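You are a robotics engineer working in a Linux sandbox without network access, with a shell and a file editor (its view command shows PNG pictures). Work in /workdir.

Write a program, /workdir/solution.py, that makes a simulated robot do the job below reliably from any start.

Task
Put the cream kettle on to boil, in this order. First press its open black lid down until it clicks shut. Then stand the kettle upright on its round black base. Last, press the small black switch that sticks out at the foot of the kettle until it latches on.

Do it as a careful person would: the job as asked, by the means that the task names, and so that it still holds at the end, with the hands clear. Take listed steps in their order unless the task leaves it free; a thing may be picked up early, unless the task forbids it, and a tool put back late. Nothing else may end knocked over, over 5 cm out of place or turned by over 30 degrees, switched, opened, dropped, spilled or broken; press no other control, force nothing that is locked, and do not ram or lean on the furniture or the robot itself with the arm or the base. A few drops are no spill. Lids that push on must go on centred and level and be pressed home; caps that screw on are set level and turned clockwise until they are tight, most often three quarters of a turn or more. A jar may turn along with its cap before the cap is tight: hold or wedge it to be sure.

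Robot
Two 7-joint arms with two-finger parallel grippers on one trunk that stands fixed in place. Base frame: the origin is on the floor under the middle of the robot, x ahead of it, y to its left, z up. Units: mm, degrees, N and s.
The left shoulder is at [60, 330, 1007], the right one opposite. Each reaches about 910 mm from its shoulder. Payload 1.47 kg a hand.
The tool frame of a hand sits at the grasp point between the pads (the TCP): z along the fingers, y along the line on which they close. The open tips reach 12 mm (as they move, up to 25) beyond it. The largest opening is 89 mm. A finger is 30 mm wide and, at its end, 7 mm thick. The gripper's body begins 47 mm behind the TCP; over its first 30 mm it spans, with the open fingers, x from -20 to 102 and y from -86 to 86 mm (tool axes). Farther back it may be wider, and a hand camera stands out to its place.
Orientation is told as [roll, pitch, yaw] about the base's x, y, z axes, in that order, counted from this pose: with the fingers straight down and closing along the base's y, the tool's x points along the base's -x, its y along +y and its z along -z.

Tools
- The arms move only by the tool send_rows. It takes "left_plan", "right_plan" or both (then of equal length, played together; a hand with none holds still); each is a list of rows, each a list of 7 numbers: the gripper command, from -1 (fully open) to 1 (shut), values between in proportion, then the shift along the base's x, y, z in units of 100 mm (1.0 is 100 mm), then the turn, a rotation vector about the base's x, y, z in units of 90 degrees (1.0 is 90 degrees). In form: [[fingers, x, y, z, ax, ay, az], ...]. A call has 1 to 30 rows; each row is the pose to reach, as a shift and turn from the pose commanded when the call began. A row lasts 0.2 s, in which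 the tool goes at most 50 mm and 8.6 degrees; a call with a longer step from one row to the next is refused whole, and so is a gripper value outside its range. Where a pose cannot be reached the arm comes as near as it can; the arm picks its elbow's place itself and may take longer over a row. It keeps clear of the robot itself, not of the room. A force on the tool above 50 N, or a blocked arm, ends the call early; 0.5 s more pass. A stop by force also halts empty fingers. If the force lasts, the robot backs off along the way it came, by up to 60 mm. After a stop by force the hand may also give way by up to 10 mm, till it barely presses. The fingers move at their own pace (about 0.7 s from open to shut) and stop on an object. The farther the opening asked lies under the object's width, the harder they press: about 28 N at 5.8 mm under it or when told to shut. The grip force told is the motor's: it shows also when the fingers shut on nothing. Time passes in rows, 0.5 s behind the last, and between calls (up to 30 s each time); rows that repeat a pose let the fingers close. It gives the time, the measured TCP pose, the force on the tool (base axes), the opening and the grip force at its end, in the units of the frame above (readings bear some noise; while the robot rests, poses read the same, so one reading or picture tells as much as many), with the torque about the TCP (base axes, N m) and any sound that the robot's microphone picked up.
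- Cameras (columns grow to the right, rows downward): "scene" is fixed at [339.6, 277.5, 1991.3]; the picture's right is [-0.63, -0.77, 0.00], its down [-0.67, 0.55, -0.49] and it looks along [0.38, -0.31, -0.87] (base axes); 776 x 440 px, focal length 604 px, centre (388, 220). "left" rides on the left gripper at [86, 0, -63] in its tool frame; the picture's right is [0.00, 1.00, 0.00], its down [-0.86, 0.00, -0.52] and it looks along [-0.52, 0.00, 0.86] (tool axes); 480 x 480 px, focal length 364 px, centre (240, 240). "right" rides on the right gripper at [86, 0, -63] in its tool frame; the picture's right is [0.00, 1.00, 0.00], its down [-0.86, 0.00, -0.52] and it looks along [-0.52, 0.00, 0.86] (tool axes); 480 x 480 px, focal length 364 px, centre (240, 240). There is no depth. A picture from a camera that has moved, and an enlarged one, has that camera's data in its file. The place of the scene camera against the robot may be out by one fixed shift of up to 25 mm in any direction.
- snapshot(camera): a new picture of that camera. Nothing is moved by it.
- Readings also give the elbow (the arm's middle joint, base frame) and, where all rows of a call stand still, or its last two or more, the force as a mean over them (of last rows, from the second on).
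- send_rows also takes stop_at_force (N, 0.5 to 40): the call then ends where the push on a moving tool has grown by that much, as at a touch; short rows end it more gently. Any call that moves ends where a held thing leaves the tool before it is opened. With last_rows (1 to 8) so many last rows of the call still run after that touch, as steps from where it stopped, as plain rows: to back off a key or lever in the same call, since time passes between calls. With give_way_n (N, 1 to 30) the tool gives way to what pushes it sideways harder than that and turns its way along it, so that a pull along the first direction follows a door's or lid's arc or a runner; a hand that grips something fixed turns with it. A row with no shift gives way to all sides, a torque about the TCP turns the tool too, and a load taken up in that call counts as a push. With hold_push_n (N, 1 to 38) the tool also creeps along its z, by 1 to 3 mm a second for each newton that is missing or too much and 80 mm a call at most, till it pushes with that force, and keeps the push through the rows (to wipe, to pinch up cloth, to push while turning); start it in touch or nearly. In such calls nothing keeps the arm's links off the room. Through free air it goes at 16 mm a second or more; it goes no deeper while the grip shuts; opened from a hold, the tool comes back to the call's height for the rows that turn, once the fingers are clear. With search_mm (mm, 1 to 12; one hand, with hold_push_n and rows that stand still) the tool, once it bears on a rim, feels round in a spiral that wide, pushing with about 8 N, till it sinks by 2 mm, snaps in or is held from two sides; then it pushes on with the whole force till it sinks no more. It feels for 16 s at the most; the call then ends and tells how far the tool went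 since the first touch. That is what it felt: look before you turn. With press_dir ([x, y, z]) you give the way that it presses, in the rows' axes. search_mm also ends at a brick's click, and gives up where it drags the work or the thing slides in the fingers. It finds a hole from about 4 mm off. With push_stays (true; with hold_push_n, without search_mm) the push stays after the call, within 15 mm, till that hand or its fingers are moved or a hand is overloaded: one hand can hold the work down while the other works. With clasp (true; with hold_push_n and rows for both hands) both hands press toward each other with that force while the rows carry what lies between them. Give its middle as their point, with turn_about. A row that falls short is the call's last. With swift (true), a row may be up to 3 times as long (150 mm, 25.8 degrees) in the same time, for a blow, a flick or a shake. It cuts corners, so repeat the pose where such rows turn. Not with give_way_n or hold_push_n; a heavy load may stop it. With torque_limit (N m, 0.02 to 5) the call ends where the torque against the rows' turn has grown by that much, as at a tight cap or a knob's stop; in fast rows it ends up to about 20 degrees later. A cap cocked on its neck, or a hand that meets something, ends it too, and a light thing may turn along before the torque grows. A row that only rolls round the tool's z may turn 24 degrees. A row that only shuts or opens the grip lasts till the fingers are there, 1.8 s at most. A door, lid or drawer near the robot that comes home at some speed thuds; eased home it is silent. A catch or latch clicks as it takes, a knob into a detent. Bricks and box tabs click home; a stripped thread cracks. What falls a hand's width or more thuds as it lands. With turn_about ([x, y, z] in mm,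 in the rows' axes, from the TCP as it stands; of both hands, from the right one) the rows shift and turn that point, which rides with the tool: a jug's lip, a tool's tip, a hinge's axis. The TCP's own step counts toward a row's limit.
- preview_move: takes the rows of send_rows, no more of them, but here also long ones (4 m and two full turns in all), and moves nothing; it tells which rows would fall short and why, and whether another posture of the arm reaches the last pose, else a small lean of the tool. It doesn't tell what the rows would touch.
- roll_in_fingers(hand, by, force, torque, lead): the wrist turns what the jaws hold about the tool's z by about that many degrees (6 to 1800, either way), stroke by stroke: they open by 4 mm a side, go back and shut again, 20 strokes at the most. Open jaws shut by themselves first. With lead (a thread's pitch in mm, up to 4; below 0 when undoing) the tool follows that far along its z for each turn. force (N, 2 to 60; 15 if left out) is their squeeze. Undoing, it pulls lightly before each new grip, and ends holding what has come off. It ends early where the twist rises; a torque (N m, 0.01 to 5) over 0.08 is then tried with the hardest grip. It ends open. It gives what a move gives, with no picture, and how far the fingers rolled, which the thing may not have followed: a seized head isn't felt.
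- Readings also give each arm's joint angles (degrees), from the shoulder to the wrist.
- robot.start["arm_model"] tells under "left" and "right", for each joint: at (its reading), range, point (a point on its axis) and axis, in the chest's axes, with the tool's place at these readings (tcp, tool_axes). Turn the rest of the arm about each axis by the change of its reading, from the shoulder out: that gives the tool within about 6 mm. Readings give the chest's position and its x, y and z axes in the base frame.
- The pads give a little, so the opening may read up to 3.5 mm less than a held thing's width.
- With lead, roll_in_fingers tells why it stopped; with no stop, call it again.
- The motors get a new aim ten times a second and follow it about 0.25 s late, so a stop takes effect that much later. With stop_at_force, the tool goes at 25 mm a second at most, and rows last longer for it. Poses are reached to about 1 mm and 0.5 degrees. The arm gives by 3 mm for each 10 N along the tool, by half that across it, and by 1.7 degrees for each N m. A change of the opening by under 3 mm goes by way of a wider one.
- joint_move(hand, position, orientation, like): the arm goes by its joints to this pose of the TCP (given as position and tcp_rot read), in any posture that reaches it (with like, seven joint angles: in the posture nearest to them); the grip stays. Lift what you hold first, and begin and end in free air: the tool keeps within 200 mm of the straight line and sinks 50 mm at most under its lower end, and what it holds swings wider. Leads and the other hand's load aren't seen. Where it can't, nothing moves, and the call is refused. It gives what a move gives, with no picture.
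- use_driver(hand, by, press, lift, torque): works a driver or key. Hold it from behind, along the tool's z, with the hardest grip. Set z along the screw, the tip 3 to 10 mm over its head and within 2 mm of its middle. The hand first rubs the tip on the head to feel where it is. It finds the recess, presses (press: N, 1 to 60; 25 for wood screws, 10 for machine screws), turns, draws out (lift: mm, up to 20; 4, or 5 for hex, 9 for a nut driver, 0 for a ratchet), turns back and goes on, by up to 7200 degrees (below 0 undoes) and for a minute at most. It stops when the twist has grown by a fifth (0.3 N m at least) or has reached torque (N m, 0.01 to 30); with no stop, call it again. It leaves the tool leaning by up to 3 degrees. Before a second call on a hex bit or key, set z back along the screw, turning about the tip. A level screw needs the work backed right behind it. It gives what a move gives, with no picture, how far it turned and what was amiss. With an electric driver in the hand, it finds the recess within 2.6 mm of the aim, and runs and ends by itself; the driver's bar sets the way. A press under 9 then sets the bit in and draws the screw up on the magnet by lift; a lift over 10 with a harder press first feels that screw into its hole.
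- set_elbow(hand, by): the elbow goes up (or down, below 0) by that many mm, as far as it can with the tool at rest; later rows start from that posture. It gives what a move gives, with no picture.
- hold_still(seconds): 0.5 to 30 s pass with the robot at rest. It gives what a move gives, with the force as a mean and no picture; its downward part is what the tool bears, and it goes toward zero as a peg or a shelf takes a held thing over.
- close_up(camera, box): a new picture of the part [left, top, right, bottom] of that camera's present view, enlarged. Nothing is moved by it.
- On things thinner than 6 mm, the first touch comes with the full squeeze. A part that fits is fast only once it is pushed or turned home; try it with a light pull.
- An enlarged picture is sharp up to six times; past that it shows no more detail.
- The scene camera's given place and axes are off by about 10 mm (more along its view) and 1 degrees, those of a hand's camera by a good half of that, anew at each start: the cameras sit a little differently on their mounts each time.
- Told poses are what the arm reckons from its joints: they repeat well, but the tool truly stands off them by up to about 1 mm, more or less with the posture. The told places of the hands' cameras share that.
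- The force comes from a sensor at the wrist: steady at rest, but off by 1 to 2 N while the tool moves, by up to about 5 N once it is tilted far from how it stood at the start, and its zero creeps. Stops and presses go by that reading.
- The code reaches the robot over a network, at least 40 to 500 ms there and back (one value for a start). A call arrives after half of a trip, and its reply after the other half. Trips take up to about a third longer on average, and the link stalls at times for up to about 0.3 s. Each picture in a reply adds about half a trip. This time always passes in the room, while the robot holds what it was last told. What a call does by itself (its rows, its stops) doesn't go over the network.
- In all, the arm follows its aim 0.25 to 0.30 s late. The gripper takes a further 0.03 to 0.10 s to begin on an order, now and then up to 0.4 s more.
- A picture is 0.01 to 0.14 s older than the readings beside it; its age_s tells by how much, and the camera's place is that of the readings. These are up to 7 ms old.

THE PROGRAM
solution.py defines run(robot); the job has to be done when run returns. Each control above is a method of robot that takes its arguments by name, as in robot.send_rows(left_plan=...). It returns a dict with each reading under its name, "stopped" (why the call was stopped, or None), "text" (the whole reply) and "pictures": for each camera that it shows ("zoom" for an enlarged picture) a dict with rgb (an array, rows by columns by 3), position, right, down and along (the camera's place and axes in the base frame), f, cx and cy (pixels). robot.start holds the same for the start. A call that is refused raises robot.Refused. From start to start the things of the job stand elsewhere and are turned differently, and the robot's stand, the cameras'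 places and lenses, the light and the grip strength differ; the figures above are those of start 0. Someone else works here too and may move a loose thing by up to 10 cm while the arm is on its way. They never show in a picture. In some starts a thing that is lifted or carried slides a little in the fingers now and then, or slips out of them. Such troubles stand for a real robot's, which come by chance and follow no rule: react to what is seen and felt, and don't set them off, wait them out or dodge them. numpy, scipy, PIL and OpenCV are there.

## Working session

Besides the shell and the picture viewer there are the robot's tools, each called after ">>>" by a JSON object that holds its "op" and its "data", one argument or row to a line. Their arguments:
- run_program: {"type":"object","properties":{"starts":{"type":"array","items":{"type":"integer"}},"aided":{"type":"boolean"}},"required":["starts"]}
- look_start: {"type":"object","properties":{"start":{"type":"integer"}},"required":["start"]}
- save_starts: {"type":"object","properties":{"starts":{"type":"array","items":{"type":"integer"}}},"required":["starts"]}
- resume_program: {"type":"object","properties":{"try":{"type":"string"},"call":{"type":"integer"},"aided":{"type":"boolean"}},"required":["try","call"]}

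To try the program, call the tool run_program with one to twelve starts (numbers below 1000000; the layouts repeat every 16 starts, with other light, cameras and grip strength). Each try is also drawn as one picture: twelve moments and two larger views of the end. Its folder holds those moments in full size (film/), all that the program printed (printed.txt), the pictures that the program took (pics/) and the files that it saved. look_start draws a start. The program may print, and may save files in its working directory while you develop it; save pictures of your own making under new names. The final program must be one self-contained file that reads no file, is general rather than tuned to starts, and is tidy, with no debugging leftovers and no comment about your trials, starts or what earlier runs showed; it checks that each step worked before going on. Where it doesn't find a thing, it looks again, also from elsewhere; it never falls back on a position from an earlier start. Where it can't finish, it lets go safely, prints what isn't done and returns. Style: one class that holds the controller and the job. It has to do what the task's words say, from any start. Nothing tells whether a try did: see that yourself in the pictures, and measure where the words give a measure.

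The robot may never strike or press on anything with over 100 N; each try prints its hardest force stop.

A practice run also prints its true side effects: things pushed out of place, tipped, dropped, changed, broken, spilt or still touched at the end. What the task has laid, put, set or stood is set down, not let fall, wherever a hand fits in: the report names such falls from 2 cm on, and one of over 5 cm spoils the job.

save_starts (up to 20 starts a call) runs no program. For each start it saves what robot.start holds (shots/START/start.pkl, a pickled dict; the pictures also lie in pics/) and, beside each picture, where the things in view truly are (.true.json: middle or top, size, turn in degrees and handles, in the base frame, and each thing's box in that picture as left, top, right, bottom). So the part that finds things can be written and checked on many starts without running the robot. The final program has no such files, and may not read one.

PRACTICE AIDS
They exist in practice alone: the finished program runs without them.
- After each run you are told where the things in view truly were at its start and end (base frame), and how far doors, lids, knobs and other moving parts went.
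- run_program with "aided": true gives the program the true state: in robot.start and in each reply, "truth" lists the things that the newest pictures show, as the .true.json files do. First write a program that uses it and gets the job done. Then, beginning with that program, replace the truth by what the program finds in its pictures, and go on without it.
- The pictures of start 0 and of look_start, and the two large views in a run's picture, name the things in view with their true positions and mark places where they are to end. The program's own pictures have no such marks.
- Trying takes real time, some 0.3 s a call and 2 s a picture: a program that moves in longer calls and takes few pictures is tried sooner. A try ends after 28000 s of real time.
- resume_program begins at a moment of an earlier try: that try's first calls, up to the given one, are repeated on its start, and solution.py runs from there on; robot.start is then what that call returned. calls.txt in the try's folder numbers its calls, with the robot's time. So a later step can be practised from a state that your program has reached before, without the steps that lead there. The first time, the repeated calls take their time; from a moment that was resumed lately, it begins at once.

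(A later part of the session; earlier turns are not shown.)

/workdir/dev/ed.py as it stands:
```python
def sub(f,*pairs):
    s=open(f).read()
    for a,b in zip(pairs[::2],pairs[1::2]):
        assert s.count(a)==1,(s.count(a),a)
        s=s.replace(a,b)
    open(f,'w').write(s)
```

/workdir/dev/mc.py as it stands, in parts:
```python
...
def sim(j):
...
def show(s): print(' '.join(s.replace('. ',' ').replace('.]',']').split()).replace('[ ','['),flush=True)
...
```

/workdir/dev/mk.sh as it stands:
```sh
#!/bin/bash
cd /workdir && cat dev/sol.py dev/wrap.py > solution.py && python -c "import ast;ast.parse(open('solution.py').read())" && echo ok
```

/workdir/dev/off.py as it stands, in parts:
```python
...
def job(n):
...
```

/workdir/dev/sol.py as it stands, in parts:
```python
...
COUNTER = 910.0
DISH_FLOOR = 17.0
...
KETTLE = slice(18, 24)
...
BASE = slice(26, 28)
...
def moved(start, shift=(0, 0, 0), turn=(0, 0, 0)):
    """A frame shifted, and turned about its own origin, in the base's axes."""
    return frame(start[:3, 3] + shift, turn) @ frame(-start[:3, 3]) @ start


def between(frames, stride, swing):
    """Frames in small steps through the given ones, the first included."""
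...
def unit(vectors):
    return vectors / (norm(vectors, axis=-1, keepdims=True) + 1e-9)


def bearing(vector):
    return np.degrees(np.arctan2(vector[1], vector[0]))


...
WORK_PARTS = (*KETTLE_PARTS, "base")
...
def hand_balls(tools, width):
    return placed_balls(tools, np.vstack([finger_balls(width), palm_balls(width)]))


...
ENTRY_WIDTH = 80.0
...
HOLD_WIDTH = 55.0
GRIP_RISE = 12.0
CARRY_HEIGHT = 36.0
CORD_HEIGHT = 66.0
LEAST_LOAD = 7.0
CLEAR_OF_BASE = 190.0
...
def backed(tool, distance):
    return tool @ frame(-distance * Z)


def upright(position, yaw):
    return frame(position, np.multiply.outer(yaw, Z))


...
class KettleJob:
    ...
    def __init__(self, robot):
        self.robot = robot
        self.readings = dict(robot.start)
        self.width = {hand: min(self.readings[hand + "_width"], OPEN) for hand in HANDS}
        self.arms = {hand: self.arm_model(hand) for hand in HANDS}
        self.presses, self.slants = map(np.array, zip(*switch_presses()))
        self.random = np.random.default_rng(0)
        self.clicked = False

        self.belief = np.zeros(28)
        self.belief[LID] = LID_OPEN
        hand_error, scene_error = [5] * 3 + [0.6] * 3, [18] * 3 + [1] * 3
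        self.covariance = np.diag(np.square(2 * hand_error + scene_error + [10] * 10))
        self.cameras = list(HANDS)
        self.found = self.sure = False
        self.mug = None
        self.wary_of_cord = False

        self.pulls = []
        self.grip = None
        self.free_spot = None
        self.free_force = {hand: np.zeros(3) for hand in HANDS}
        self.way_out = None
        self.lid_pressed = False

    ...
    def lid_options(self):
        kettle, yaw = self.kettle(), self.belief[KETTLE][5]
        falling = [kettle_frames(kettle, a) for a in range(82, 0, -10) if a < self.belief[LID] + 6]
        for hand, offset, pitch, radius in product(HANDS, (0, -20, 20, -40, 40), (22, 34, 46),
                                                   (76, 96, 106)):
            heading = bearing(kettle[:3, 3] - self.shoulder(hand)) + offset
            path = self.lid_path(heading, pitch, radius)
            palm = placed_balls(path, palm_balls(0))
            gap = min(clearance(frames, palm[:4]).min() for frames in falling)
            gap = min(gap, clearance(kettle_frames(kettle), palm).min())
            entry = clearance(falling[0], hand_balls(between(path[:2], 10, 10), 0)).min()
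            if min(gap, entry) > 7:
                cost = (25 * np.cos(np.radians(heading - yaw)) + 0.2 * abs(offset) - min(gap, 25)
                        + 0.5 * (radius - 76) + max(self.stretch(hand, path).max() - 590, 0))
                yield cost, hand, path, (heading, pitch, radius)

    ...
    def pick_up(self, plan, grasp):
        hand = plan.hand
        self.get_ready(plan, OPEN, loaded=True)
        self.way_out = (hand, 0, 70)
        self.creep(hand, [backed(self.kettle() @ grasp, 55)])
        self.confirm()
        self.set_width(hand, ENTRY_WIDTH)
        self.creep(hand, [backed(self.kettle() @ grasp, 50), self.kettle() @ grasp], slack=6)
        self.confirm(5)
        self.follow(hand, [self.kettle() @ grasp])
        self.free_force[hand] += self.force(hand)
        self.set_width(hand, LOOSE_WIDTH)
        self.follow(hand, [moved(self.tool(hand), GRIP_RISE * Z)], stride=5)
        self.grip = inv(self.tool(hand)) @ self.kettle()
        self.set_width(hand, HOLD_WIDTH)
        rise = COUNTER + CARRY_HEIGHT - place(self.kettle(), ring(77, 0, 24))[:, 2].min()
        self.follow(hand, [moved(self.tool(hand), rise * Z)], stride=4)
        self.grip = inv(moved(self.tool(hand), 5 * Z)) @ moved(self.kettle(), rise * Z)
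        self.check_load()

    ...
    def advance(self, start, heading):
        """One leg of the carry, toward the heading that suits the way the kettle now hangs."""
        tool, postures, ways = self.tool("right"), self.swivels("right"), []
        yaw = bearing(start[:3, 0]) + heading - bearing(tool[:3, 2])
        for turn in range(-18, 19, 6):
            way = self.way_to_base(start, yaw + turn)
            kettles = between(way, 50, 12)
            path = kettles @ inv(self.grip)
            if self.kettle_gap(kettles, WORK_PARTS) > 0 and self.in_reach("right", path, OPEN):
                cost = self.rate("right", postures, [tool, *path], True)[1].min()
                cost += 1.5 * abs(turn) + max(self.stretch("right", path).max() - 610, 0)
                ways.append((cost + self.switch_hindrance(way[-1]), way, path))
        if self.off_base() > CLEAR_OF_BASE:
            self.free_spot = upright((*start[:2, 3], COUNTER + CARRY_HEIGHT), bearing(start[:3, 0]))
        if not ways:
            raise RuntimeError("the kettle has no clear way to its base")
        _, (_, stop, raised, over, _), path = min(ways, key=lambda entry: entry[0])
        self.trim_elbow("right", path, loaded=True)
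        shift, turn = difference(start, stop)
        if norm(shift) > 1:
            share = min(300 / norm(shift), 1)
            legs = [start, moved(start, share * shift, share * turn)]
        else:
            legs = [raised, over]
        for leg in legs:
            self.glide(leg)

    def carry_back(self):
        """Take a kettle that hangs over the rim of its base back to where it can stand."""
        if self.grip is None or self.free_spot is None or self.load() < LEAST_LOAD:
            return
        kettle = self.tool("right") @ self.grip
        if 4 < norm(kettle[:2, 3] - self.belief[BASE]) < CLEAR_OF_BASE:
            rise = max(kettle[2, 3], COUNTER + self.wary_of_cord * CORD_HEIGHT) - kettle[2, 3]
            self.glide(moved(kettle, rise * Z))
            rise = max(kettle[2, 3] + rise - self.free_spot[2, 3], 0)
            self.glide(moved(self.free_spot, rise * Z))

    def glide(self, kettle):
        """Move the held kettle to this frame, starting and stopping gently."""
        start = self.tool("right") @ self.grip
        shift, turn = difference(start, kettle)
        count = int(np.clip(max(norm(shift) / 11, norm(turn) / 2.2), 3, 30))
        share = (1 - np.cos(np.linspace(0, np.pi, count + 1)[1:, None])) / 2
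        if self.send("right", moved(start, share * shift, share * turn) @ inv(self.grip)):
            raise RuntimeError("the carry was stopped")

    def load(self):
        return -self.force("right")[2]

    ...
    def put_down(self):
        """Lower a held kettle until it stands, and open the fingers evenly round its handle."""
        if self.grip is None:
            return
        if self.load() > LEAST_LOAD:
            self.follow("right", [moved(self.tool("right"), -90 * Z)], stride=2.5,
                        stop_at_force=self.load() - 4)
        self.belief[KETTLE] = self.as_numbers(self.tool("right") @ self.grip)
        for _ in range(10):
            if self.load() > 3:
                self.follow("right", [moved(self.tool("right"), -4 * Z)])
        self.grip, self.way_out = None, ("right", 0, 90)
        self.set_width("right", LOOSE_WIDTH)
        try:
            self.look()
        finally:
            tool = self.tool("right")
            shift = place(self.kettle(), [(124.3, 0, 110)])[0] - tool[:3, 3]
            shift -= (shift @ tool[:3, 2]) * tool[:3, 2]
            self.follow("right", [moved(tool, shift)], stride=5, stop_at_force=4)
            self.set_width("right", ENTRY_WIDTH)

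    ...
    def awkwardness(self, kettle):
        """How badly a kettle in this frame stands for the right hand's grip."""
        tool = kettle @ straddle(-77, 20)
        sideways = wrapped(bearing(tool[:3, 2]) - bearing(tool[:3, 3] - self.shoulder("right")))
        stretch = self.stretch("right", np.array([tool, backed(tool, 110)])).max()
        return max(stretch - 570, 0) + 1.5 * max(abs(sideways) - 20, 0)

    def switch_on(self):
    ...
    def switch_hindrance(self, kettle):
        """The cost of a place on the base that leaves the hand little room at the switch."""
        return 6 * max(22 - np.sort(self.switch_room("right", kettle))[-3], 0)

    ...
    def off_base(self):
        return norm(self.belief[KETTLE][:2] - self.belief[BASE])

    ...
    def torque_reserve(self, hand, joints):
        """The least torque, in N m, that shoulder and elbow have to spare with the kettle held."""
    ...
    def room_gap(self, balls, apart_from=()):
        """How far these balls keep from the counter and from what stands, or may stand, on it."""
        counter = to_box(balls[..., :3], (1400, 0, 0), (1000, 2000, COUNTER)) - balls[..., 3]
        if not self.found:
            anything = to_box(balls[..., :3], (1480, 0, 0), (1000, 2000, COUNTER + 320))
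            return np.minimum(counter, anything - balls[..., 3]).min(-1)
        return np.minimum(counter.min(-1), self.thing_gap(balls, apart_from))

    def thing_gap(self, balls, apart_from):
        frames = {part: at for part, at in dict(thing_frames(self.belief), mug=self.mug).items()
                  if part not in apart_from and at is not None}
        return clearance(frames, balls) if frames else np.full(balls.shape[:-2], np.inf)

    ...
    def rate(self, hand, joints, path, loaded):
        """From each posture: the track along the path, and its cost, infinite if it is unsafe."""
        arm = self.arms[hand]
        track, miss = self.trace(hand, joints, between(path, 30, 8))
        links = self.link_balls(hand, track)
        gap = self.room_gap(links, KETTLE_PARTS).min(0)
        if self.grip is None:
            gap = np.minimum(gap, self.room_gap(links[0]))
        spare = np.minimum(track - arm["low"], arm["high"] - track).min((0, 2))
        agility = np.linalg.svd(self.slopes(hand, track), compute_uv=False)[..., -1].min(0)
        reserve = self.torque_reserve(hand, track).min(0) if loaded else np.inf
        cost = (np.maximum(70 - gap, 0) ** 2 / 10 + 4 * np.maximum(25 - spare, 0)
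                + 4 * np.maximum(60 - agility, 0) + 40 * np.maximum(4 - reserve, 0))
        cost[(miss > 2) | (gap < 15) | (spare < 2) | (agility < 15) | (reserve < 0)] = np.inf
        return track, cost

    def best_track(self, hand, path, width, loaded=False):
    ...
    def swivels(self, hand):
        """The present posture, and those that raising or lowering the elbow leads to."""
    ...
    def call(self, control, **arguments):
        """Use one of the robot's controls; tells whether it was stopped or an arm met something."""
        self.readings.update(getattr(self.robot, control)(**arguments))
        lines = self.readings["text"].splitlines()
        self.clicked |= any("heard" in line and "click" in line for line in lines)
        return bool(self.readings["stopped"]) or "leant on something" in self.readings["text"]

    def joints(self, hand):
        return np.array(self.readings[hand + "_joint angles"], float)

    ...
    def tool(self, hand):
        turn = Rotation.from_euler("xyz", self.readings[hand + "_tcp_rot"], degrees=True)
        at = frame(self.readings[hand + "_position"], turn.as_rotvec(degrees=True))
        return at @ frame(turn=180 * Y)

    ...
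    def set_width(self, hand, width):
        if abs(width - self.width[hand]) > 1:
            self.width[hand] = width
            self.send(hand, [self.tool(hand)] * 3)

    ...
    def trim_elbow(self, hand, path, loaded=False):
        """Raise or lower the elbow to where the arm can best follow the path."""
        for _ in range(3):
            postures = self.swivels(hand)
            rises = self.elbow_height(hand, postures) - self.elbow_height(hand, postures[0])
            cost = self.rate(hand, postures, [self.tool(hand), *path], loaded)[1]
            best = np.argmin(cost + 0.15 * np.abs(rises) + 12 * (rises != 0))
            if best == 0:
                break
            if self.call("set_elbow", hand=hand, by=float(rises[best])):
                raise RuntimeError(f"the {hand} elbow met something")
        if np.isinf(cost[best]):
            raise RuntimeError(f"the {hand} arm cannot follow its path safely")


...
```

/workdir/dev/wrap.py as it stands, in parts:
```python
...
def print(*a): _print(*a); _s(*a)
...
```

View /workdir/dev/mug13.png

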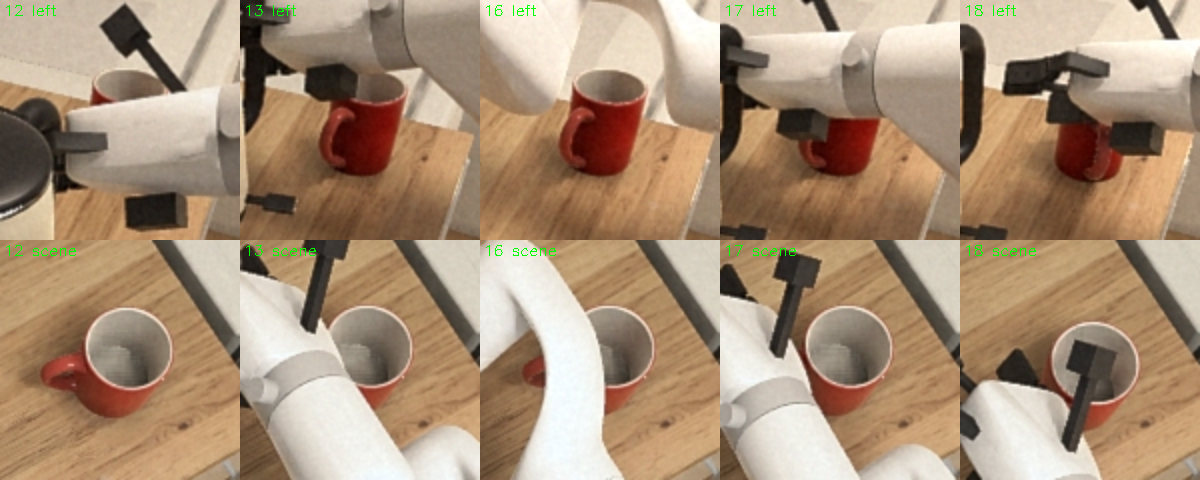

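```bash
cd /workdir/dev && python - <<'E'
from ed import sub
sub('sol.py',
'''        self.free_spot = None
''','''        self.trail = []
''',
'''        self.grip = inv(self.tool(hand)) @ self.kettle()
        self.set_width(hand, HOLD_WIDTH)
''','''        self.grip, self.trail = inv(self.tool(hand)) @ self.kettle(), []
        self.set_width(hand, HOLD_WIDTH)
''',
'''                ways.append((cost + self.switch_hindrance(way[-1]), way, path))
        if self.off_base() > CLEAR_OF_BASE:
            self.free_spot = upright((*start[:2, 3], COUNTER + CARRY_HEIGHT), bearing(start[:3, 0]))
''','''                cost += self.switch_hindrance(way[-1]) + 12 * max(15 - self.release_gap(way[-1]), 0)
                ways.append((cost, way, path))
''',
'''        for leg in legs:
            self.glide(leg)

    def carry_back(self):
        """Take a kettle that hangs over the rim of its base back to where it can stand."""
        if self.grip is None or self.free_spot is None or self.load() < LEAST_LOAD:
            return
        kettle = self.tool("right") @ self.grip
        if 4 < norm(kettle[:2, 3] - self.belief[BASE]) < CLEAR_OF_BASE:
            rise = max(kettle[2, 3], COUNTER + self.wary_of_cord * CORD_HEIGHT) - kettle[2, 3]
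            self.glide(moved(kettle, rise * Z))
            rise = max(kettle[2, 3] + rise - self.free_spot[2, 3], 0)
            self.glide(moved(self.free_spot, rise * Z))
''','''        for leg in legs:
            self.glide(leg)
            self.trail.append(leg)

    def carry_back(self):
        """Take a held kettle back along its trail to where it can stand and be let go."""
        while self.grip is not None and self.trail and self.load() > LEAST_LOAD:
            kettle = self.tool("right") @ self.grip
            over_rim = 5 < norm(kettle[:2, 3] - self.belief[BASE]) < CLEAR_OF_BASE
            if not over_rim and self.release_gap(kettle) > 10:
                return
            self.glide(self.trail.pop())

    def release_gap(self, kettle):
        """The room that the hand has for setting the held kettle down here and coming out."""
        floor = COUNTER + DISH_FLOOR * (norm(kettle[:2, 3] - self.belief[BASE]) < 90)
        return self.entry_gap(moved(kettle @ inv(self.grip), (floor - kettle[2, 3] - GRIP_RISE) * Z))

    def entry_gap(self, tool):
        """How far the hand stays from other things on its way to or from this grip."""
        tools = between([tool, backed(tool, 110)], 30, 10)
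        return self.thing_gap(hand_balls(tools, ENTRY_WIDTH), WORK_PARTS).min()
''',
'''        return max(stretch - 570, 0) + 1.5 * max(abs(sideways) - 20, 0)
''','''        crowding = max(25 - self.entry_gap(tool), 0)
        return max(stretch - 570, 0) + 1.5 * max(abs(sideways) - 20, 0) + 3 * crowding
''',
'''        if self.grip is None:
            gap = np.minimum(gap, self.room_gap(links[0]))
''','''        reserve = self.torque_reserve(hand, track).min(0) if loaded else np.inf
        if self.grip is None:
            gap = np.minimum(gap, self.room_gap(links[0]))
        else:
            reserve += 2  # the margin that planning keeps is there to be used once under way
''',
'''        reserve = self.torque_reserve(hand, track).min(0) if loaded else np.inf
        cost = (''','''        cost = (''',
'''        for _ in range(3):
            postures = self.swivels(hand)
''','''        stuck = False
        for attempt in range(4):
            postures = self.swivels(hand)
''',
'''            if best == 0:
                break
            if self.call("set_elbow", hand=hand, by=float(rises[best])):
                raise RuntimeError(f"the {hand} elbow met something")
        if np.isinf(cost[best]):
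''','''            if best == 0 or stuck or attempt == 3:
                break
            if self.call("set_elbow", hand=hand, by=float(rises[best])):
                raise RuntimeError(f"the {hand} elbow met something")
            stuck = np.abs(self.joints(hand) - postures[0]).max() < 1
        if np.isinf(cost[0]):
''',
'''        return self.entry_gap(moved(kettle @ inv(self.grip), (floor - kettle[2, 3] - GRIP_RISE) * Z))
''','''        drop = kettle[2, 3] - floor + GRIP_RISE
        return self.entry_gap(moved(kettle @ inv(self.grip), -drop * Z))
''')
E
awk 'length>100{print FILENAME": "FNR": "length}' sol.py; cat mc.py; grep -h trim_elbow ../runs/04[45]*/log.txt | sed 's/.*gap/gap/' | awk '{print $2,$4,$6,int($7)}' | sort | uniq -c | sort -k5 -n | head -50
```

```text
"""mc.py seed n: random kettle poses, ideal shoves with a trailing handle"""
from off import *
def desc(q):
    t=q.choice[0]; return f"{q.hand[0]}"+(f"(z{t[2,3]:.0f} h{bearing(t[:3,2]):.0f} p{-np.degrees(np.arcsin(t[2,2])):.0f} r{t[2,1]:.0f})" if norm(q.choice[2][:3,3])<1 else '')
def sim(j):
    s=f"{j.belief[KETTLE][[0,1,5]].round()}"; j.belief[LID]=0
    for i in range(6):
        p=j.best_plan(80,j.carry_options(True),True)
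        q=None if p else j.best_plan(0,j.shove_options())
        if not q:
            if p: return s+' OK'
            return s+(' HARD' if j.best_plan(80,j.carry_options(),True) else ' FAIL')
        m=q.choice[2]; j.belief[KETTLE]=j.as_numbers(j.kettle()@m)
        j.belief[KETTLE][5]+=0.1*norm(m[:3,3])*np.sin(np.radians(bearing(-m[:3,3])))
        s+=f" {desc(q)} {j.belief[KETTLE][[0,1,5]].round()}"
    return s+' LOOP'
def show(s): print(' '.join(s.replace('. ',' ').replace('.]',']').split()).replace('[ ','['),flush=True)
if sys.argv[1]=='L':
    for n in map(int,sys.argv[2:]): t=time.time(); show(f'{n} '+sim(job(n))+f' {time.time()-t:.0f}s')
else:
  r=np.random.default_rng(int(sys.argv[1]))
  for i in range(int(sys.argv[2])):
    n=r.choice([0,1,2,3,4,5,6,8,9,10,12,14]); j=job(n); a=r.uniform(0,6.28); j.belief[KETTLE][:2]+=r.uniform(40,100)*np.array([np.cos(a),np.sin(a)]); j.belief[KETTLE][5]+=r.uniform(-25,25)
    j.belief[KETTLE][0]=max(j.belief[KETTLE][0],590)
    if j.off_base()<200: continue
    t=time.time(); show(f'{n} '+sim(j)+f' {time.time()-t:.0f}s')
      1 164 124 12.2 -107
      1 150 119 19.9 -98
      1 180 113 4.9 -77
      1 90 101 33.9 -67
      1 150 114 35.9 -53
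      1 173 112 22.9 -51
      1 66 61 3.4 -51
      1 67 61 3.5 -48
      1 112 57 15.2 -47
      1 133 104 14.7 -45
      1 136 85 14.8 -45
      1 136 85 14.8 -44
      2 66 62 3.4 -43
      3 152 110 34.1 -34
      1 108 99 29.4 -29
      1 131 99 4.2 -29
      1 68 71 34.5 -29
      1 73 80 26.6 -24
      1 66 62 3.6 -22
      1 67 62 3.6 -22
      2 198 104 30.8 -22
      1 198 104 30.8 -21
      1 112 62 15.5 -19
      1 178 113 6.8 -18
      3 95 46 1.0 -16
      1 229 95 26.5 -14
      1 107 46 7.8 -13
      1 226 76 6.4 -12
      1 287 70 9.9 -11
      1 67 59 7.7 -10
      1 292 76 22.9 -8
      3 136 69 46.0 -7
      1 221 94 8.7 -6
      2 292 76 22.9 -5
      3 51 62 4.0 -5
      3 83 56 0.9 -3
      3 60 51 -0.0 3
      3 64 58 0.7 3
      3 64 69 2.0 3
      3 72 54 48.2 4
      1 71 50 48.8 8
      1 74 50 48.5 9
```

```bash
cd /workdir/dev && python - <<'E'
from ed import sub
sub('sol.py',
'''        reserve = self.torque_reserve(hand, track).min(0) if loaded else np.inf
        if self.grip is None:
            gap = np.minimum(gap, self.room_gap(links[0]))
        else:
            reserve += 2  # the margin that planning keeps is there to be used once under way
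''','''        if self.grip is None:
            gap = np.minimum(gap, self.room_gap(links[0]))
''',
'''        cost = (np.maximum(70 - gap''','''        reserve = self.torque_reserve(hand, track).min(0) if loaded else np.inf
        overloaded = reserve < (0 if self.grip is None else -2)  # a carry under way may use more
        cost = (np.maximum(70 - gap''',
'''(agility < 15) | (reserve < 0)]''','''(agility < 15) | overloaded]''')
E
cat > t2.py <<'E'
import sys
sys.argv=[sys.argv[0],'L']+[]
from mc import *
import os
mode=os.environ['M']
if mode=='a':
    j=job(13); j.belief[KETTLE]=[738,-26,910,0,0,-111]; j.belief[BASE]=952,-22; j.mug=upright((597,-237,910),70); show('13 '+sim(j))
r=np.random.default_rng(ord(mode))
for i in range(9):
    n=r.choice([0,1,2,3,4,5,6,8,9,10,12,14]); j=job(n); a=r.uniform(-1.2,2.6); d=r.uniform(60,100)*np.array([np.cos(a),np.sin(a),0]); j.mug=moved(j.mug,d)
    t=time.time(); show(f'{n} mug {j.mug[:2,3].round()} '+sim(j)+f' {time.time()-t:.0f}s')
E
(M=a python t2.py > a.txt 2>&1 & M=b python t2.py > b.txt 2>&1; wait); cat a.txt b.txt | cut -c1-200
```

```text
13 [738 -26 -111] r(z114 h105 p40 r1) [738 -26 -56] OK
1 mug [667 -253] [675 233 -130] OK 2s
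9 mug [539 -249] [765 149 -121] OK 2s
8 mug [674 -342] [633 119 -59] OK 3s
9 mug [681 -277] [765 149 -121] OK 2s
4 mug [659 -378] [760 250 -26] l [682 172 -16] l [630 142 -11] l(z175 h-15 p55 r0) [630 142 -36] OK 7s
14 mug [568 -231] [649 228 -28] l(z175 h-15 p55 r0) [649 228 -53] OK 4s
10 mug [622 -353] [721 162 -121] OK 2s
14 mug [617 -217] [649 228 -28] l(z175 h-15 p55 r0) [649 228 -53] OK 4s
12 mug [635 -289] [636 64 -68] OK 2s
4 mug [566 -282] [760 250 -26] l [682 172 -16] l [630 142 -11] l(z175 h-15 p55 r0) [630 142 -36] OK 8s
14 mug [657 -294] [649 228 -28] l(z175 h-15 p55 r0) [649 228 -53] OK 4s
3 mug [705 -296] [739 99 174] r(z114 h180 p40 r0) [739 99 -116] r(z114 h165 p40 r0) [739 99 -91] FAIL 6s
4 mug [669 -345] [760 250 -26] l [682 172 -16] l [630 142 -11] l(z175 h-15 p55 r0) [630 142 -36] OK 8s
10 mug [625 -351] [721 162 -121] OK 4s
1 mug [667 -265] [675 233 -130] OK 2s
0 mug [614 -208] [703 164 -54] OK 3s
14 mug [654 -297] [649 228 -28] l(z175 h-15 p55 r0) [649 228 -53] OK 3s
5 mug [669 -299] [661 -45 172] r(z114 h180 p40 r0) [661 -45 -118] OK 6s
```

```bash
cd /workdir/dev && cp sol.py old/sol_v9.py && ./mk.sh && python -c "print([n%16 for n in (203213,216013,217613,219207,220811,222415)])"; cat fault.py
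```

```text
ok
[13, 13, 13, 7, 11, 15]

class Faulty(Logged):
    """development only: stale beliefs (as if things had been moved) and a lost grip"""
    def __init__(self, robot):
        super().__init__(robot)
        self.r = np.random.default_rng(int(abs(robot.start['left_position'][0]) * 10)); self.todo = set(FAULTS)
    def survey(self):
        r = super().survey(); self.wary_of_cord |= 'wary' in FAULTS; return r
    def stale(self, what, tag):
        if tag not in self.todo: return
        self.todo.discard(tag); a = self.r.uniform(0, 6.28); d = self.r.uniform(50, 100) * np.array([np.cos(a), np.sin(a)])
        if what is KETTLE: self.belief[KETTLE][5] += self.r.uniform(-20, 20)
        self.belief[what][:2] += d; print('FAULT', tag, d.round())
    def confirm(self, tolerance=12):
        f = sys._getframe(1); names = (f.f_code.co_name, f.f_back.f_code.co_name)
        if names == ('get_ready', 'shut_lid'): self.stale(KETTLE, 'lid')
        if names == ('get_ready', 'pick_up'): self.stale(KETTLE, 'pick') if 'pick' in self.todo else self.stale(BASE, 'base')
        super().confirm(tolerance)
    def glide(self, kettle):
        d = norm(kettle[:2, 3] - self.belief[BASE]); now = self.off_base()
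        if 'slip' in self.todo and norm(kettle[:2, 3] - self.belief[KETTLE][:2]) > 60 and now > 260:
            self.todo.discard('slip'); super().glide(moved(self.kettle(), 0.4 * difference(self.kettle(), kettle)[0])); self.lose()
        elif 'rim' in self.todo and d < 5 and now > 150:
            self.todo.discard('rim'); k = self.r.uniform(25, 110); print('at', k)
            super().glide(moved(kettle, k * unit((self.kettle()[:3, 3] - kettle[:3, 3]) * (1, 1, 0)))); self.lose()
        elif 'carrybase' in self.todo and d > 100 and now > 260:
            super().glide(kettle); self.stale(BASE, 'carrybase')
        else: super().glide(kettle)
    def lose(self):
        print('FAULT lose'); w = self.width['right']; self.set_width('right', OPEN)
def run(robot):
    Faulty(robot).run()
```

>>> {"op": "run_program", "data": {
  "starts": [203213,216013,217613,219207,220811,222415]
}}

```text
start 203213: the program ran to its end; ended at 306 s after 137 calls; force stops 0; side effects: none; picture: runs/046_start203213/film.png
truly, at the start (base frame, mm): kettle lid middle [618.0, 100.0, 1166.0], turned to 81.8 degrees (shut 0.0, open 82.0); kettle middle [622.0, 121.0, 1008.0], turned -102.0 degrees; kettle base top [978.0, -49.0, 927.0], turned 89.0 degrees; kettle switch middle [522.0, 118.0, 932.0], turned to 0.0 degrees (shut 0.0, open 14.0)
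truly, at the end (base frame, mm): kettle lid middle [955.0, -32.0, 1129.0], turned to -0.0 degrees (shut 0.0, open 82.0); kettle middle [939.0, -50.0, 1027.0], turned -120.0 degrees; kettle switch middle [843.0, -17.0, 945.0], turned to 14.0 degrees (shut 0.0, open 14.0); kettle base cord middle [963.0, 28.0, 946.0]; kettle base middle [953.0, -15.0, 921.0], turned 76.0 degrees; mug middle [600.0, -220.0, 957.0], turned 70.0 degrees; top sink unit drawer middle [725.0, -29.0, 778.0], slid to 0.0 (shut 0.0, open 475.0); kettle plug middle [1088.0, 110.0, 1060.0], turned -90.0 degrees
truly, parts that move: kettle lid turns from 0 (shut) to 82 (open) degrees: 81.8 at the start, -0 to 81.8 on the way, -0 at the end; kettle switch turns from 0 (shut) to 14 (open) degrees: 0 at the start, 0 to 14 on the way, 14 at the end; top sink unit drawer slides from 0 (shut) to 475 (open) mm: 0 at the start, 0 to 0 on the way, 0 at the end; second sink unit drawer slides from 0 (shut) to 475 (open) mm: 0 at the start, 0 to 0 on the way, 0 at the end
Done: the lid is shut, the kettle is on its base and switched on.
Mind: it leans by 3 degrees; the cord may be under it.

start 216013: the program ran to its end; ended at 327 s after 137 calls; force stops 0; side effects: none; picture: runs/046_start216013/film.png
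truly, at the start (base frame, mm): kettle lid middle [618.0, 100.0, 1166.0], turned to 81.8 degrees (shut 0.0, open 82.0); kettle middle [622.0, 121.0, 1008.0], turned -102.0 degrees; kettle base top [978.0, -49.0, 927.0], turned 89.0 degrees; kettle switch middle [522.0, 118.0, 932.0], turned to 0.0 degrees (shut 0.0, open 14.0)
truly, at the end (base frame, mm): kettle lid middle [957.0, -28.0, 1129.0], turned to -0.0 degrees (shut 0.0, open 82.0); kettle middle [940.0, -47.0, 1027.0], turned -120.0 degrees; kettle switch middle [844.0, -15.0, 946.0], turned to 14.0 degrees (shut 0.0, open 14.0); kettle base cord middle [964.0, 28.0, 945.0]; kettle base middle [954.0, -13.0, 921.0], turned 78.0 degrees; mug middle [600.0, -220.0, 957.0], turned 70.0 degrees; top sink unit drawer middle [725.0, -29.0, 778.0], slid to 0.0 (shut 0.0, open 475.0); kettle plug middle [1088.0, 110.0, 1060.0], turned -90.0 degrees
truly, parts that move: kettle lid turns from 0 (shut) to 82 (open) degrees: 81.8 at the start, -0 to 81.8 on the way, -0 at the end; kettle switch turns from 0 (shut) to 14 (open) degrees: 0 at the start, 0 to 14 on the way, 14 at the end; top sink unit drawer slides from 0 (shut) to 475 (open) mm: 0 at the start, 0 to 0 on the way, 0 at the end; second sink unit drawer slides from 0 (shut) to 475 (open) mm: 0 at the start, 0 to 0 on the way, 0 at the end
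Done: the lid is shut, the kettle is on its base and switched on.
Mind: it leans by 3 degrees; the cord may be under it.

start 217613: the program ran to its end; ended at 298 s after 139 calls; force stops 0; side effects: none; picture: runs/046_start217613/film.png
truly, at the start (base frame, mm): kettle lid middle [618.0, 100.0, 1166.0], turned to 81.8 degrees (shut 0.0, open 82.0); kettle middle [622.0, 121.0, 1008.0], turned -102.0 degrees; kettle base top [978.0, -49.0, 927.0], turned 89.0 degrees; kettle switch middle [522.0, 118.0, 932.0], turned to 0.0 degrees (shut 0.0, open 14.0)
truly, at the end (base frame, mm): kettle lid middle [955.0, -33.0, 1129.0], turned to -0.0 degrees (shut 0.0, open 82.0); kettle middle [937.0, -49.0, 1027.0], turned -125.0 degrees; kettle switch middle [844.0, -8.0, 946.0], turned to 14.0 degrees (shut 0.0, open 14.0); kettle base cord middle [963.0, 29.0, 946.0]; kettle base middle [953.0, -16.0, 921.0], turned 76.0 degrees; mug middle [600.0, -220.0, 957.0], turned 70.0 degrees; kettle plug middle [1088.0, 110.0, 1060.0], turned -90.0 degrees
truly, parts that move: kettle lid turns from 0 (shut) to 82 (open) degrees: 81.8 at the start, -0 to 81.8 on the way, -0 at the end; kettle switch turns from 0 (shut) to 14 (open) degrees: 0 at the start, 0 to 14 on the way, 14 at the end; top sink unit drawer slides from 0 (shut) to 475 (open) mm: 0 at the start, 0 to 0 on the way, 0 at the end; second sink unit drawer slides from 0 (shut) to 475 (open) mm: 0 at the start, 0 to 0 on the way, 0 at the end
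Done: the lid is shut, the kettle is on its base and switched on.
Mind: it leans by 3 degrees; the cord may be under it.

start 219207: the program ran to its end; ended at 249 s after 143 calls; force stops 0; side effects: none; picture: runs/046_start219207/film.png
truly, at the start (base frame, mm): kettle lid middle [747.0, 88.0, 1166.0], turned to 81.8 degrees (shut 0.0, open 82.0); kettle middle [765.0, 101.0, 1008.0], turned -144.0 degrees; kettle base top [978.0, -132.0, 927.0], turned 84.0 degrees; kettle switch middle [688.0, 165.0, 932.0], turned to 0.0 degrees (shut 0.0, open 14.0)
truly, at the end (base frame, mm): kettle lid middle [973.0, -143.0, 1128.0], turned to -0.0 degrees (shut 0.0, open 82.0); kettle middle [950.0, -160.0, 1027.0], turned -133.0 degrees; kettle switch middle [861.0, -109.0, 947.0], turned to 14.0 degrees (shut 0.0, open 14.0); kettle base cord middle [974.0, -58.0, 952.0]; kettle base middle [966.0, -130.0, 921.0], turned 80.0 degrees; mug middle [600.0, -270.0, 957.0], turned 70.0 degrees; kettle plug middle [1088.0, 60.0, 1060.0], turned -90.0 degrees
truly, parts that move: kettle lid turns from 0 (shut) to 82 (open) degrees: 81.8 at the start, -0 to 81.8 on the way, -0 at the end; kettle switch turns from 0 (shut) to 14 (open) degrees: 0 at the start, 0 to 14 on the way, 14 at the end; tap spout turns from 0 (shut) to 60 (open) degrees: 0 at the start, 0 to 0 on the way, 0 at the end
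Done: the lid is shut, the kettle is on its base and switched on.
Mind: it leans by 3 degrees; the cord may be under it.

start 220811: the program ran to its end; ended at 300 s after 141 calls; force stops 0; side effects: none; picture: runs/046_start220811/film.png
truly, at the start (base frame, mm): kettle lid middle [717.0, 100.0, 1166.0], turned to 81.8 degrees (shut 0.0, open 82.0); kettle middle [737.0, 109.0, 1008.0], turned -158.0 degrees; kettle base top [967.0, -100.0, 927.0], turned 163.0 degrees; kettle switch middle [678.0, 189.0, 932.0], turned to 0.0 degrees (shut 0.0, open 14.0)
truly, at the end (base frame, mm): kettle lid middle [951.0, -106.0, 1125.0], turned to -0.0 degrees (shut 0.0, open 82.0); kettle middle [937.0, -130.0, 1024.0], turned -121.0 degrees; kettle switch middle [842.0, -101.0, 939.0], turned to 14.0 degrees (shut 0.0, open 14.0); mug middle [600.0, -220.0, 957.0], turned 70.0 degrees; kettle base middle [949.0, -100.0, 921.0], turned 166.0 degrees; kettle base cord middle [1051.0, -42.0, 950.0]; kettle plug middle [1088.0, 110.0, 1060.0], turned -90.0 degrees
truly, parts that move: kettle lid turns from 0 (shut) to 82 (open) degrees: 81.8 at the start, -0 to 81.8 on the way, -0 at the end; kettle switch turns from 0 (shut) to 14 (open) degrees: 0 at the start, 0 to 14 on the way, 14 at the end
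Done: the lid is shut, the kettle is on its base and switched on.

start 222415: the program ran to its end; ended at 276 s after 142 calls; force stops 0; side effects: none; picture: runs/046_start222415/film.png
truly, at the start (base frame, mm): kettle lid middle [585.0, 176.0, 1166.0], turned to 81.8 degrees (shut 0.0, open 82.0); kettle middle [607.0, 179.0, 1008.0], turned -174.0 degrees; kettle base top [967.0, -102.0, 927.0], turned -5.0 degrees; kettle switch middle [572.0, 273.0, 932.0], turned to 0.0 degrees (shut 0.0, open 14.0)
truly, at the end (base frame, mm): kettle lid middle [954.0, -111.0, 1125.0], turned to -0.0 degrees (shut 0.0, open 82.0); kettle middle [939.0, -134.0, 1024.0], turned -121.0 degrees; kettle switch middle [845.0, -105.0, 939.0], turned to 14.0 degrees (shut 0.0, open 14.0); mug middle [600.0, -220.0, 957.0], turned 70.0 degrees; kettle base middle [954.0, -105.0, 921.0], turned -5.0 degrees; kettle base cord middle [973.0, 76.0, 939.0]; kettle plug middle [1088.0, 110.0, 1060.0], turned -90.0 degrees
truly, parts that move: kettle lid turns from 0 (shut) to 82 (open) degrees: 81.8 at the start, -0 to 81.8 on the way, -0 at the end; kettle switch turns from 0 (shut) to 14 (open) degrees: 0 at the start, 0 to 14 on the way, 14 at the end; top sink unit drawer slides from 0 (shut) to 475 (open) mm: 0 at the start, 0 to 0 on the way, 0 at the end; second sink unit drawer slides from 0 (shut) to 475 (open) mm: 0 at the start, 0 to 0 on the way, 0 at the end
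Done: the lid is shut, the kettle is on its base and switched on.
```

```bash
cd /workdir/dev && python - <<'E'
from ed import sub
sub('fault.py', "        elif 'carrybase' in", """        elif 'abort' in self.todo and d < 5 and now > 150:
            self.todo.discard('abort'); super().glide(moved(kettle, 30 * unit((self.kettle()[:3, 3] - kettle[:3, 3]) * (1, 1, 0)))); raise RuntimeError('FAULT abort')
        elif 'carrybase' in""")
E
cat mkf.sh; ./mkf.sh abort rim
```

```text
#!/bin/bash
cd /workdir && (cat dev/sol.py dev/wrap.py; echo "FAULTS = '$*'.split()"; cat dev/fault.py) > solution.py && python -c "import ast;ast.parse(open('solution.py').read())" && echo ok
ok
```

>>> {"op": "run_program", "data": {
  "starts": [203213,211205,209609,204800],
  "aided": true
}}

```text
start 203213: the program ran to its end; ended at 362 s after 172 calls; force stops 0; side effects: kettle base was pushed out of place; picture: runs/047_start203213/film.png
truly, at the start (base frame, mm): kettle lid middle [618.0, 100.0, 1166.0], turned to 81.8 degrees (shut 0.0, open 82.0); kettle middle [622.0, 121.0, 1008.0], turned -102.0 degrees; kettle base top [978.0, -49.0, 927.0], turned 89.0 degrees; kettle switch middle [522.0, 118.0, 932.0], turned to 0.0 degrees (shut 0.0, open 14.0)
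truly, at the end (base frame, mm): kettle lid middle [939.0, -44.0, 1128.0], turned to -0.0 degrees (shut 0.0, open 82.0); kettle middle [913.0, -52.0, 1027.0], turned -150.0 degrees; kettle switch middle [845.0, 23.0, 946.0], turned to 14.0 degrees (shut 0.0, open 14.0); kettle base cord middle [955.0, 32.0, 947.0]; kettle base middle [940.0, -26.0, 921.0], turned 57.0 degrees; kettle plug middle [1088.0, 110.0, 1060.0], turned -90.0 degrees; top sink unit drawer middle [725.0, -29.0, 778.0], slid to 0.0 (shut 0.0, open 475.0); mug middle [600.0, -220.0, 957.0], turned 70.0 degrees
truly, parts that move: kettle lid turns from 0 (shut) to 82 (open) degrees: 81.8 at the start, -0 to 81.8 on the way, -0 at the end; kettle switch turns from 0 (shut) to 14 (open) degrees: 0 at the start, 0 to 14 on the way, 14 at the end; top sink unit drawer slides from 0 (shut) to 475 (open) mm: 0 at the start, 0 to 0 on the way, 0 at the end; second sink unit drawer slides from 0 (shut) to 475 (open) mm: 0 at the start, 0 to 0 on the way, 0 at the end
at 82.01875908789
FAULT lose
Setback: the right hand is caught
Setback: the right hand is not clear of the kettle
Done: the lid is shut, the kettle is on its base and switched on.
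Mind: it leans by 3 degrees; the cord may be under it.

start 211205: the program ran to its end; ended at 339 s after 156 calls; force stops 0; side effects: none; picture: runs/047_start211205/film.png
truly, at the start (base frame, mm): kettle lid middle [608.0, -39.0, 1166.0], turned to 81.8 degrees (shut 0.0, open 82.0); kettle middle [630.0, -41.0, 1008.0], turned 172.0 degrees; kettle base top [967.0, -152.0, 927.0], turned -54.0 degrees; kettle switch middle [619.0, 58.0, 932.0], turned to 0.0 degrees (shut 0.0, open 14.0)
truly, at the end (base frame, mm): kettle lid middle [968.0, -155.0, 1125.0], turned to -0.0 degrees (shut 0.0, open 82.0); kettle middle [948.0, -175.0, 1024.0], turned -134.0 degrees; kettle switch middle [863.0, -125.0, 939.0], turned to 14.0 degrees (shut 0.0, open 14.0); kettle base middle [967.0, -152.0, 921.0], turned -54.0 degrees; mug middle [600.0, -270.0, 957.0], turned 70.0 degrees; kettle base cord middle [1027.0, 55.0, 935.0]; kettle plug middle [1088.0, 60.0, 1060.0], turned -90.0 degrees
truly, parts that move: kettle lid turns from 0 (shut) to 82 (open) degrees: 81.8 at the start, -0 to 81.8 on the way, -0 at the end; kettle switch turns from 0 (shut) to 14 (open) degrees: 0 at the start, 0 to 14 on the way, 14 at the end; second sink unit drawer slides from 0 (shut) to 475 (open) mm: 0 at the start, 0 to 0 on the way, 0 at the end
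at 35.229295289393434
FAULT lose
Setback: the hand does not bear the kettle
Done: the lid is shut, the kettle is on its base and switched on.

start 209609: the program ran to its end; ended at 196 s after 118 calls; force stops 0; side effects: none; picture: runs/047_start209609/film.png
truly, at the start (base frame, mm): kettle lid middle [739.0, 103.0, 1166.0], turned to 81.8 degrees (shut 0.0, open 82.0); kettle middle [749.0, 122.0, 1008.0], turned -121.0 degrees; kettle base top [851.0, -160.0, 927.0], turned -4.0 degrees; kettle switch middle [654.0, 150.0, 932.0], turned to 0.0 degrees (shut 0.0, open 14.0)
truly, at the end (base frame, mm): kettle lid middle [847.0, -167.0, 1125.0], turned to -0.0 degrees (shut 0.0, open 82.0); kettle middle [838.0, -194.0, 1024.0], turned -109.0 degrees; kettle switch middle [740.0, -186.0, 938.0], turned to 14.0 degrees (shut 0.0, open 14.0); mug middle [600.0, -270.0, 957.0], turned 70.0 degrees; kettle base middle [851.0, -160.0, 921.0], turned -5.0 degrees; kettle base cord middle [929.0, 0.0, 959.0]
truly, parts that move: kettle lid turns from 0 (shut) to 82 (open) degrees: 81.8 at the start, -0 to 81.8 on the way, -0 at the end; kettle switch turns from 0 (shut) to 14 (open) degrees: 0 at the start, 0 to 14 on the way, 14 at the end; tap spout turns from 0 (shut) to 60 (open) degrees: 0 at the start, 0 to 0 on the way, 0 at the end
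at 96.42573062027394
FAULT lose
Done: the lid is shut, the kettle is on its base and switched on.

start 204800: the program ran to its end; ended at 165 s after 91 calls; force stops 0; side effects: none; picture: runs/047_start204800/film.png
truly, at the start (base frame, mm): kettle lid middle [735.0, 122.0, 1166.0], turned to 81.8 degrees (shut 0.0, open 82.0); kettle middle [722.0, 139.0, 1008.0], turned -54.0 degrees; kettle base top [895.0, -200.0, 927.0], turned -124.0 degrees; kettle switch middle [658.0, 63.0, 932.0], turned to 0.0 degrees (shut 0.0, open 14.0)
truly, at the end (base frame, mm): kettle lid middle [897.0, -176.0, 1125.0], turned to -0.0 degrees (shut 0.0, open 82.0); kettle middle [896.0, -204.0, 1024.0], turned -90.0 degrees; kettle switch middle [800.0, -227.0, 939.0], turned to 14.0 degrees (shut 0.0, open 14.0); mug middle [600.0, -270.0, 957.0], turned 70.0 degrees; kettle base middle [897.0, -178.0, 921.0], turned -126.0 degrees; top sink unit drawer middle [725.0, -79.0, 778.0], slid to 0.0 (shut 0.0, open 475.0); kettle plug middle [1088.0, 60.0, 1060.0], turned -90.0 degrees; kettle base cord middle [1057.0, -31.0, 934.0]
truly, parts that move: kettle lid turns from 0 (shut) to 82 (open) degrees: 81.8 at the start, -0 to 81.8 on the way, -0 at the end; kettle switch turns from 0 (shut) to 14 (open) degrees: 0 at the start, 0 to 14 on the way, 14 at the end; tap spout turns from 0 (shut) to 60 (open) degrees: 0 at the start, 0 to 0 on the way, 0 at the end; top sink unit drawer slides from 0 (shut) to 475 (open) mm: 0 at the start, 0 to 0 on the way, 0 at the end; second sink unit drawer slides from 0 (shut) to 475 (open) mm: 0 at the start, 0 to 0 on the way, 0 at the end
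at 34.926734492549684
FAULT lose
Setback: the hand does not bear the kettle
Done: the lid is shut, the kettle is on its base and switched on.
```

```bash
cd /workdir/dev && cp sol.py ../solution.py
```

```text
(no output)
```

```bash
cd /workdir/dev && ./mkf.sh abort slip
```

```text
ok
```

>>> {"op": "run_program", "data": {
  "starts": [203213,208003,214412,201607],
  "aided": true
}}

```text
start 203213: the program ran to its end; ended at 480 s after 240 calls; force stops 0; side effects: none; picture: runs/048_start203213/film.png
truly, at the start (base frame, mm): kettle lid middle [618.0, 100.0, 1166.0], turned to 81.8 degrees (shut 0.0, open 82.0); kettle middle [622.0, 121.0, 1008.0], turned -102.0 degrees; kettle base top [978.0, -49.0, 927.0], turned 89.0 degrees; kettle switch middle [522.0, 118.0, 932.0], turned to 0.0 degrees (shut 0.0, open 14.0)
truly, at the end (base frame, mm): kettle lid middle [961.0, -25.0, 1129.0], turned to -0.0 degrees (shut 0.0, open 82.0); kettle middle [944.0, -45.0, 1027.0], turned -118.0 degrees; kettle switch middle [846.0, -17.0, 946.0], turned to 14.0 degrees (shut 0.0, open 14.0); kettle base cord middle [966.0, 28.0, 945.0]; kettle base middle [957.0, -12.0, 921.0], turned 80.0 degrees; mug middle [600.0, -220.0, 957.0], turned 70.0 degrees; top sink unit drawer middle [725.0, -29.0, 778.0], slid to 0.0 (shut 0.0, open 475.0); kettle plug middle [1088.0, 110.0, 1060.0], turned -90.0 degrees
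truly, parts that move: kettle lid turns from 0 (shut) to 82 (open) degrees: 81.8 at the start, -0 to 81.8 on the way, -0 at the end; kettle switch turns from 0 (shut) to 14 (open) degrees: 0 at the start, 0 to 14 on the way, 14 at the end; top sink unit drawer slides from 0 (shut) to 475 (open) mm: 0 at the start, 0 to 0 on the way, 0 at the end; second sink unit drawer slides from 0 (shut) to 475 (open) mm: 0 at the start, 0 to 0 on the way, 0 at the end
FAULT lose
Setback: the kettle has no clear way to its base
Setback: FAULT abort
Done: the lid is shut, the kettle is on its base and switched on.
Mind: it leans by 3 degrees; the cord may be under it.

start 208003: the program ran to its end; ended at 432 s after 213 calls; force stops 0; side effects: none; picture: runs/048_start208003/film.png
truly, at the start (base frame, mm): kettle lid middle [686.0, 104.0, 1166.0], turned to 81.8 degrees (shut 0.0, open 82.0); kettle middle [708.0, 102.0, 1008.0], turned 174.0 degrees; kettle base top [886.0, -273.0, 927.0], turned -41.0 degrees; kettle switch middle [694.0, 201.0, 932.0], turned to 0.0 degrees (shut 0.0, open 14.0)
truly, at the end (base frame, mm): kettle lid middle [889.0, -276.0, 1125.0], turned to -0.0 degrees (shut 0.0, open 82.0); kettle middle [889.0, -304.0, 1024.0], turned -90.0 degrees; kettle switch middle [793.0, -326.0, 939.0], turned to 14.0 degrees (shut 0.0, open 14.0); mug middle [650.0, -270.0, 957.0], turned 70.0 degrees; kettle base middle [886.0, -273.0, 921.0], turned -41.0 degrees; napkin middle [879.0, -721.0, 850.0], its own corners [[718.0, -568.0, 851.0], [726.0, -870.0, 851.0], [1030.0, -868.0, 851.0], [1022.0, -566.0, 851.0]], 100% lying open; kettle base cord middle [1004.0, -51.0, 961.0]
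truly, parts that move: kettle lid turns from 0 (shut) to 82 (open) degrees: 81.8 at the start, -0 to 81.8 on the way, -0 at the end; kettle switch turns from 0 (shut) to 14 (open) degrees: 0 at the start, 0 to 14 on the way, 14 at the end; top sink unit drawer slides from 0 (shut) to 475 (open) mm: 0 at the start, 0 to 0 on the way, 0 at the end; second sink unit drawer slides from 0 (shut) to 475 (open) mm: 0 at the start, 0 to 0 on the way, 0 at the end
FAULT lose
Setback: the hand does not bear the kettle
Setback: FAULT abort
Done: the lid is shut, the kettle is on its base and switched on.

start 214412: the program ran to its end; ended at 344 s after 183 calls; force stops 0; side effects: none; picture: runs/048_start214412/film.png
truly, at the start (base frame, mm): kettle lid middle [656.0, 15.0, 1166.0], turned to 81.8 degrees (shut 0.0, open 82.0); kettle middle [648.0, 35.0, 1008.0], turned -68.0 degrees; kettle base top [967.0, -202.0, 927.0], turned -165.0 degrees; kettle switch middle [567.0, -23.0, 932.0], turned to 0.0 degrees (shut 0.0, open 14.0)
truly, at the end (base frame, mm): kettle lid middle [967.0, -209.0, 1125.0], turned to -0.0 degrees (shut 0.0, open 82.0); kettle middle [949.0, -230.0, 1024.0], turned -129.0 degrees; kettle switch middle [860.0, -189.0, 938.0], turned to 14.0 degrees (shut 0.0, open 14.0); kettle base middle [967.0, -202.0, 921.0], turned -165.0 degrees; mug middle [600.0, -320.0, 957.0], turned 70.0 degrees; kettle base cord middle [1083.0, -121.0, 944.0]; kettle plug middle [1088.0, 10.0, 1060.0], turned -90.0 degrees
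truly, parts that move: kettle lid turns from 0 (shut) to 82 (open) degrees: 81.8 at the start, -0 to 81.8 on the way, -0 at the end; kettle switch turns from 0 (shut) to 14 (open) degrees: 0 at the start, 0 to 14 on the way, 14 at the end
FAULT lose
Setback: the hand does not bear the kettle
Setback: FAULT abort
Done: the lid is shut, the kettle is on its base and switched on.

start 201607: the program ran to its end; ended at 716 s after 359 calls; force stops 0; side effects: none; picture: runs/048_start201607/film.png
truly, at the start (base frame, mm): kettle lid middle [747.0, 88.0, 1166.0], turned to 81.8 degrees (shut 0.0, open 82.0); kettle middle [765.0, 101.0, 1008.0], turned -144.0 degrees; kettle base top [978.0, -132.0, 927.0], turned 84.0 degrees; kettle switch middle [688.0, 165.0, 932.0], turned to 0.0 degrees (shut 0.0, open 14.0)
truly, at the end (base frame, mm): kettle lid middle [774.0, -18.0, 1109.0], turned to -0.0 degrees (shut 0.0, open 82.0); kettle middle [791.0, -41.0, 1008.0], turned -54.0 degrees; kettle base top [1000.0, -147.0, 927.0], turned 106.0 degrees; kettle switch middle [727.0, -118.0, 932.0], turned to 0.0 degrees (shut 0.0, open 14.0); kettle base cord middle [997.0, -87.0, 970.0]; kettle base middle [1000.0, -147.0, 921.0], turned 106.0 degrees; mug middle [600.0, -270.0, 957.0], turned 70.0 degrees; kettle plug middle [1088.0, 60.0, 1060.0], turned -90.0 degrees
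truly, parts that move: kettle lid turns from 0 (shut) to 82 (open) degrees: 81.8 at the start, -0 to 81.8 on the way, -0 at the end; kettle switch turns from 0 (shut) to 14 (open) degrees: 0 at the start, 0 to 0 on the way, 0 at the end; tap spout turns from 0 (shut) to 60 (open) degrees: 0 at the start, 0 to 0 on the way, 0 at the end
FAULT lose
Setback: FAULT abort
Setback: no hand can get at the base
Setback: no hand can get at the base
Setback: no hand can get at the base
Setback: the kettle has no clear way to its base
Setback: the kettle has no clear way to its base
Setback: the right arm cannot follow its path safely
Setback: the kettle has no clear way to its base
Setback: the kettle has no clear way to its base
Not done: standing the kettle on its base, switching it on
```

```bash
cd /workdir/dev && cp sol.py ../solution.py
```

```text
(no output)
```

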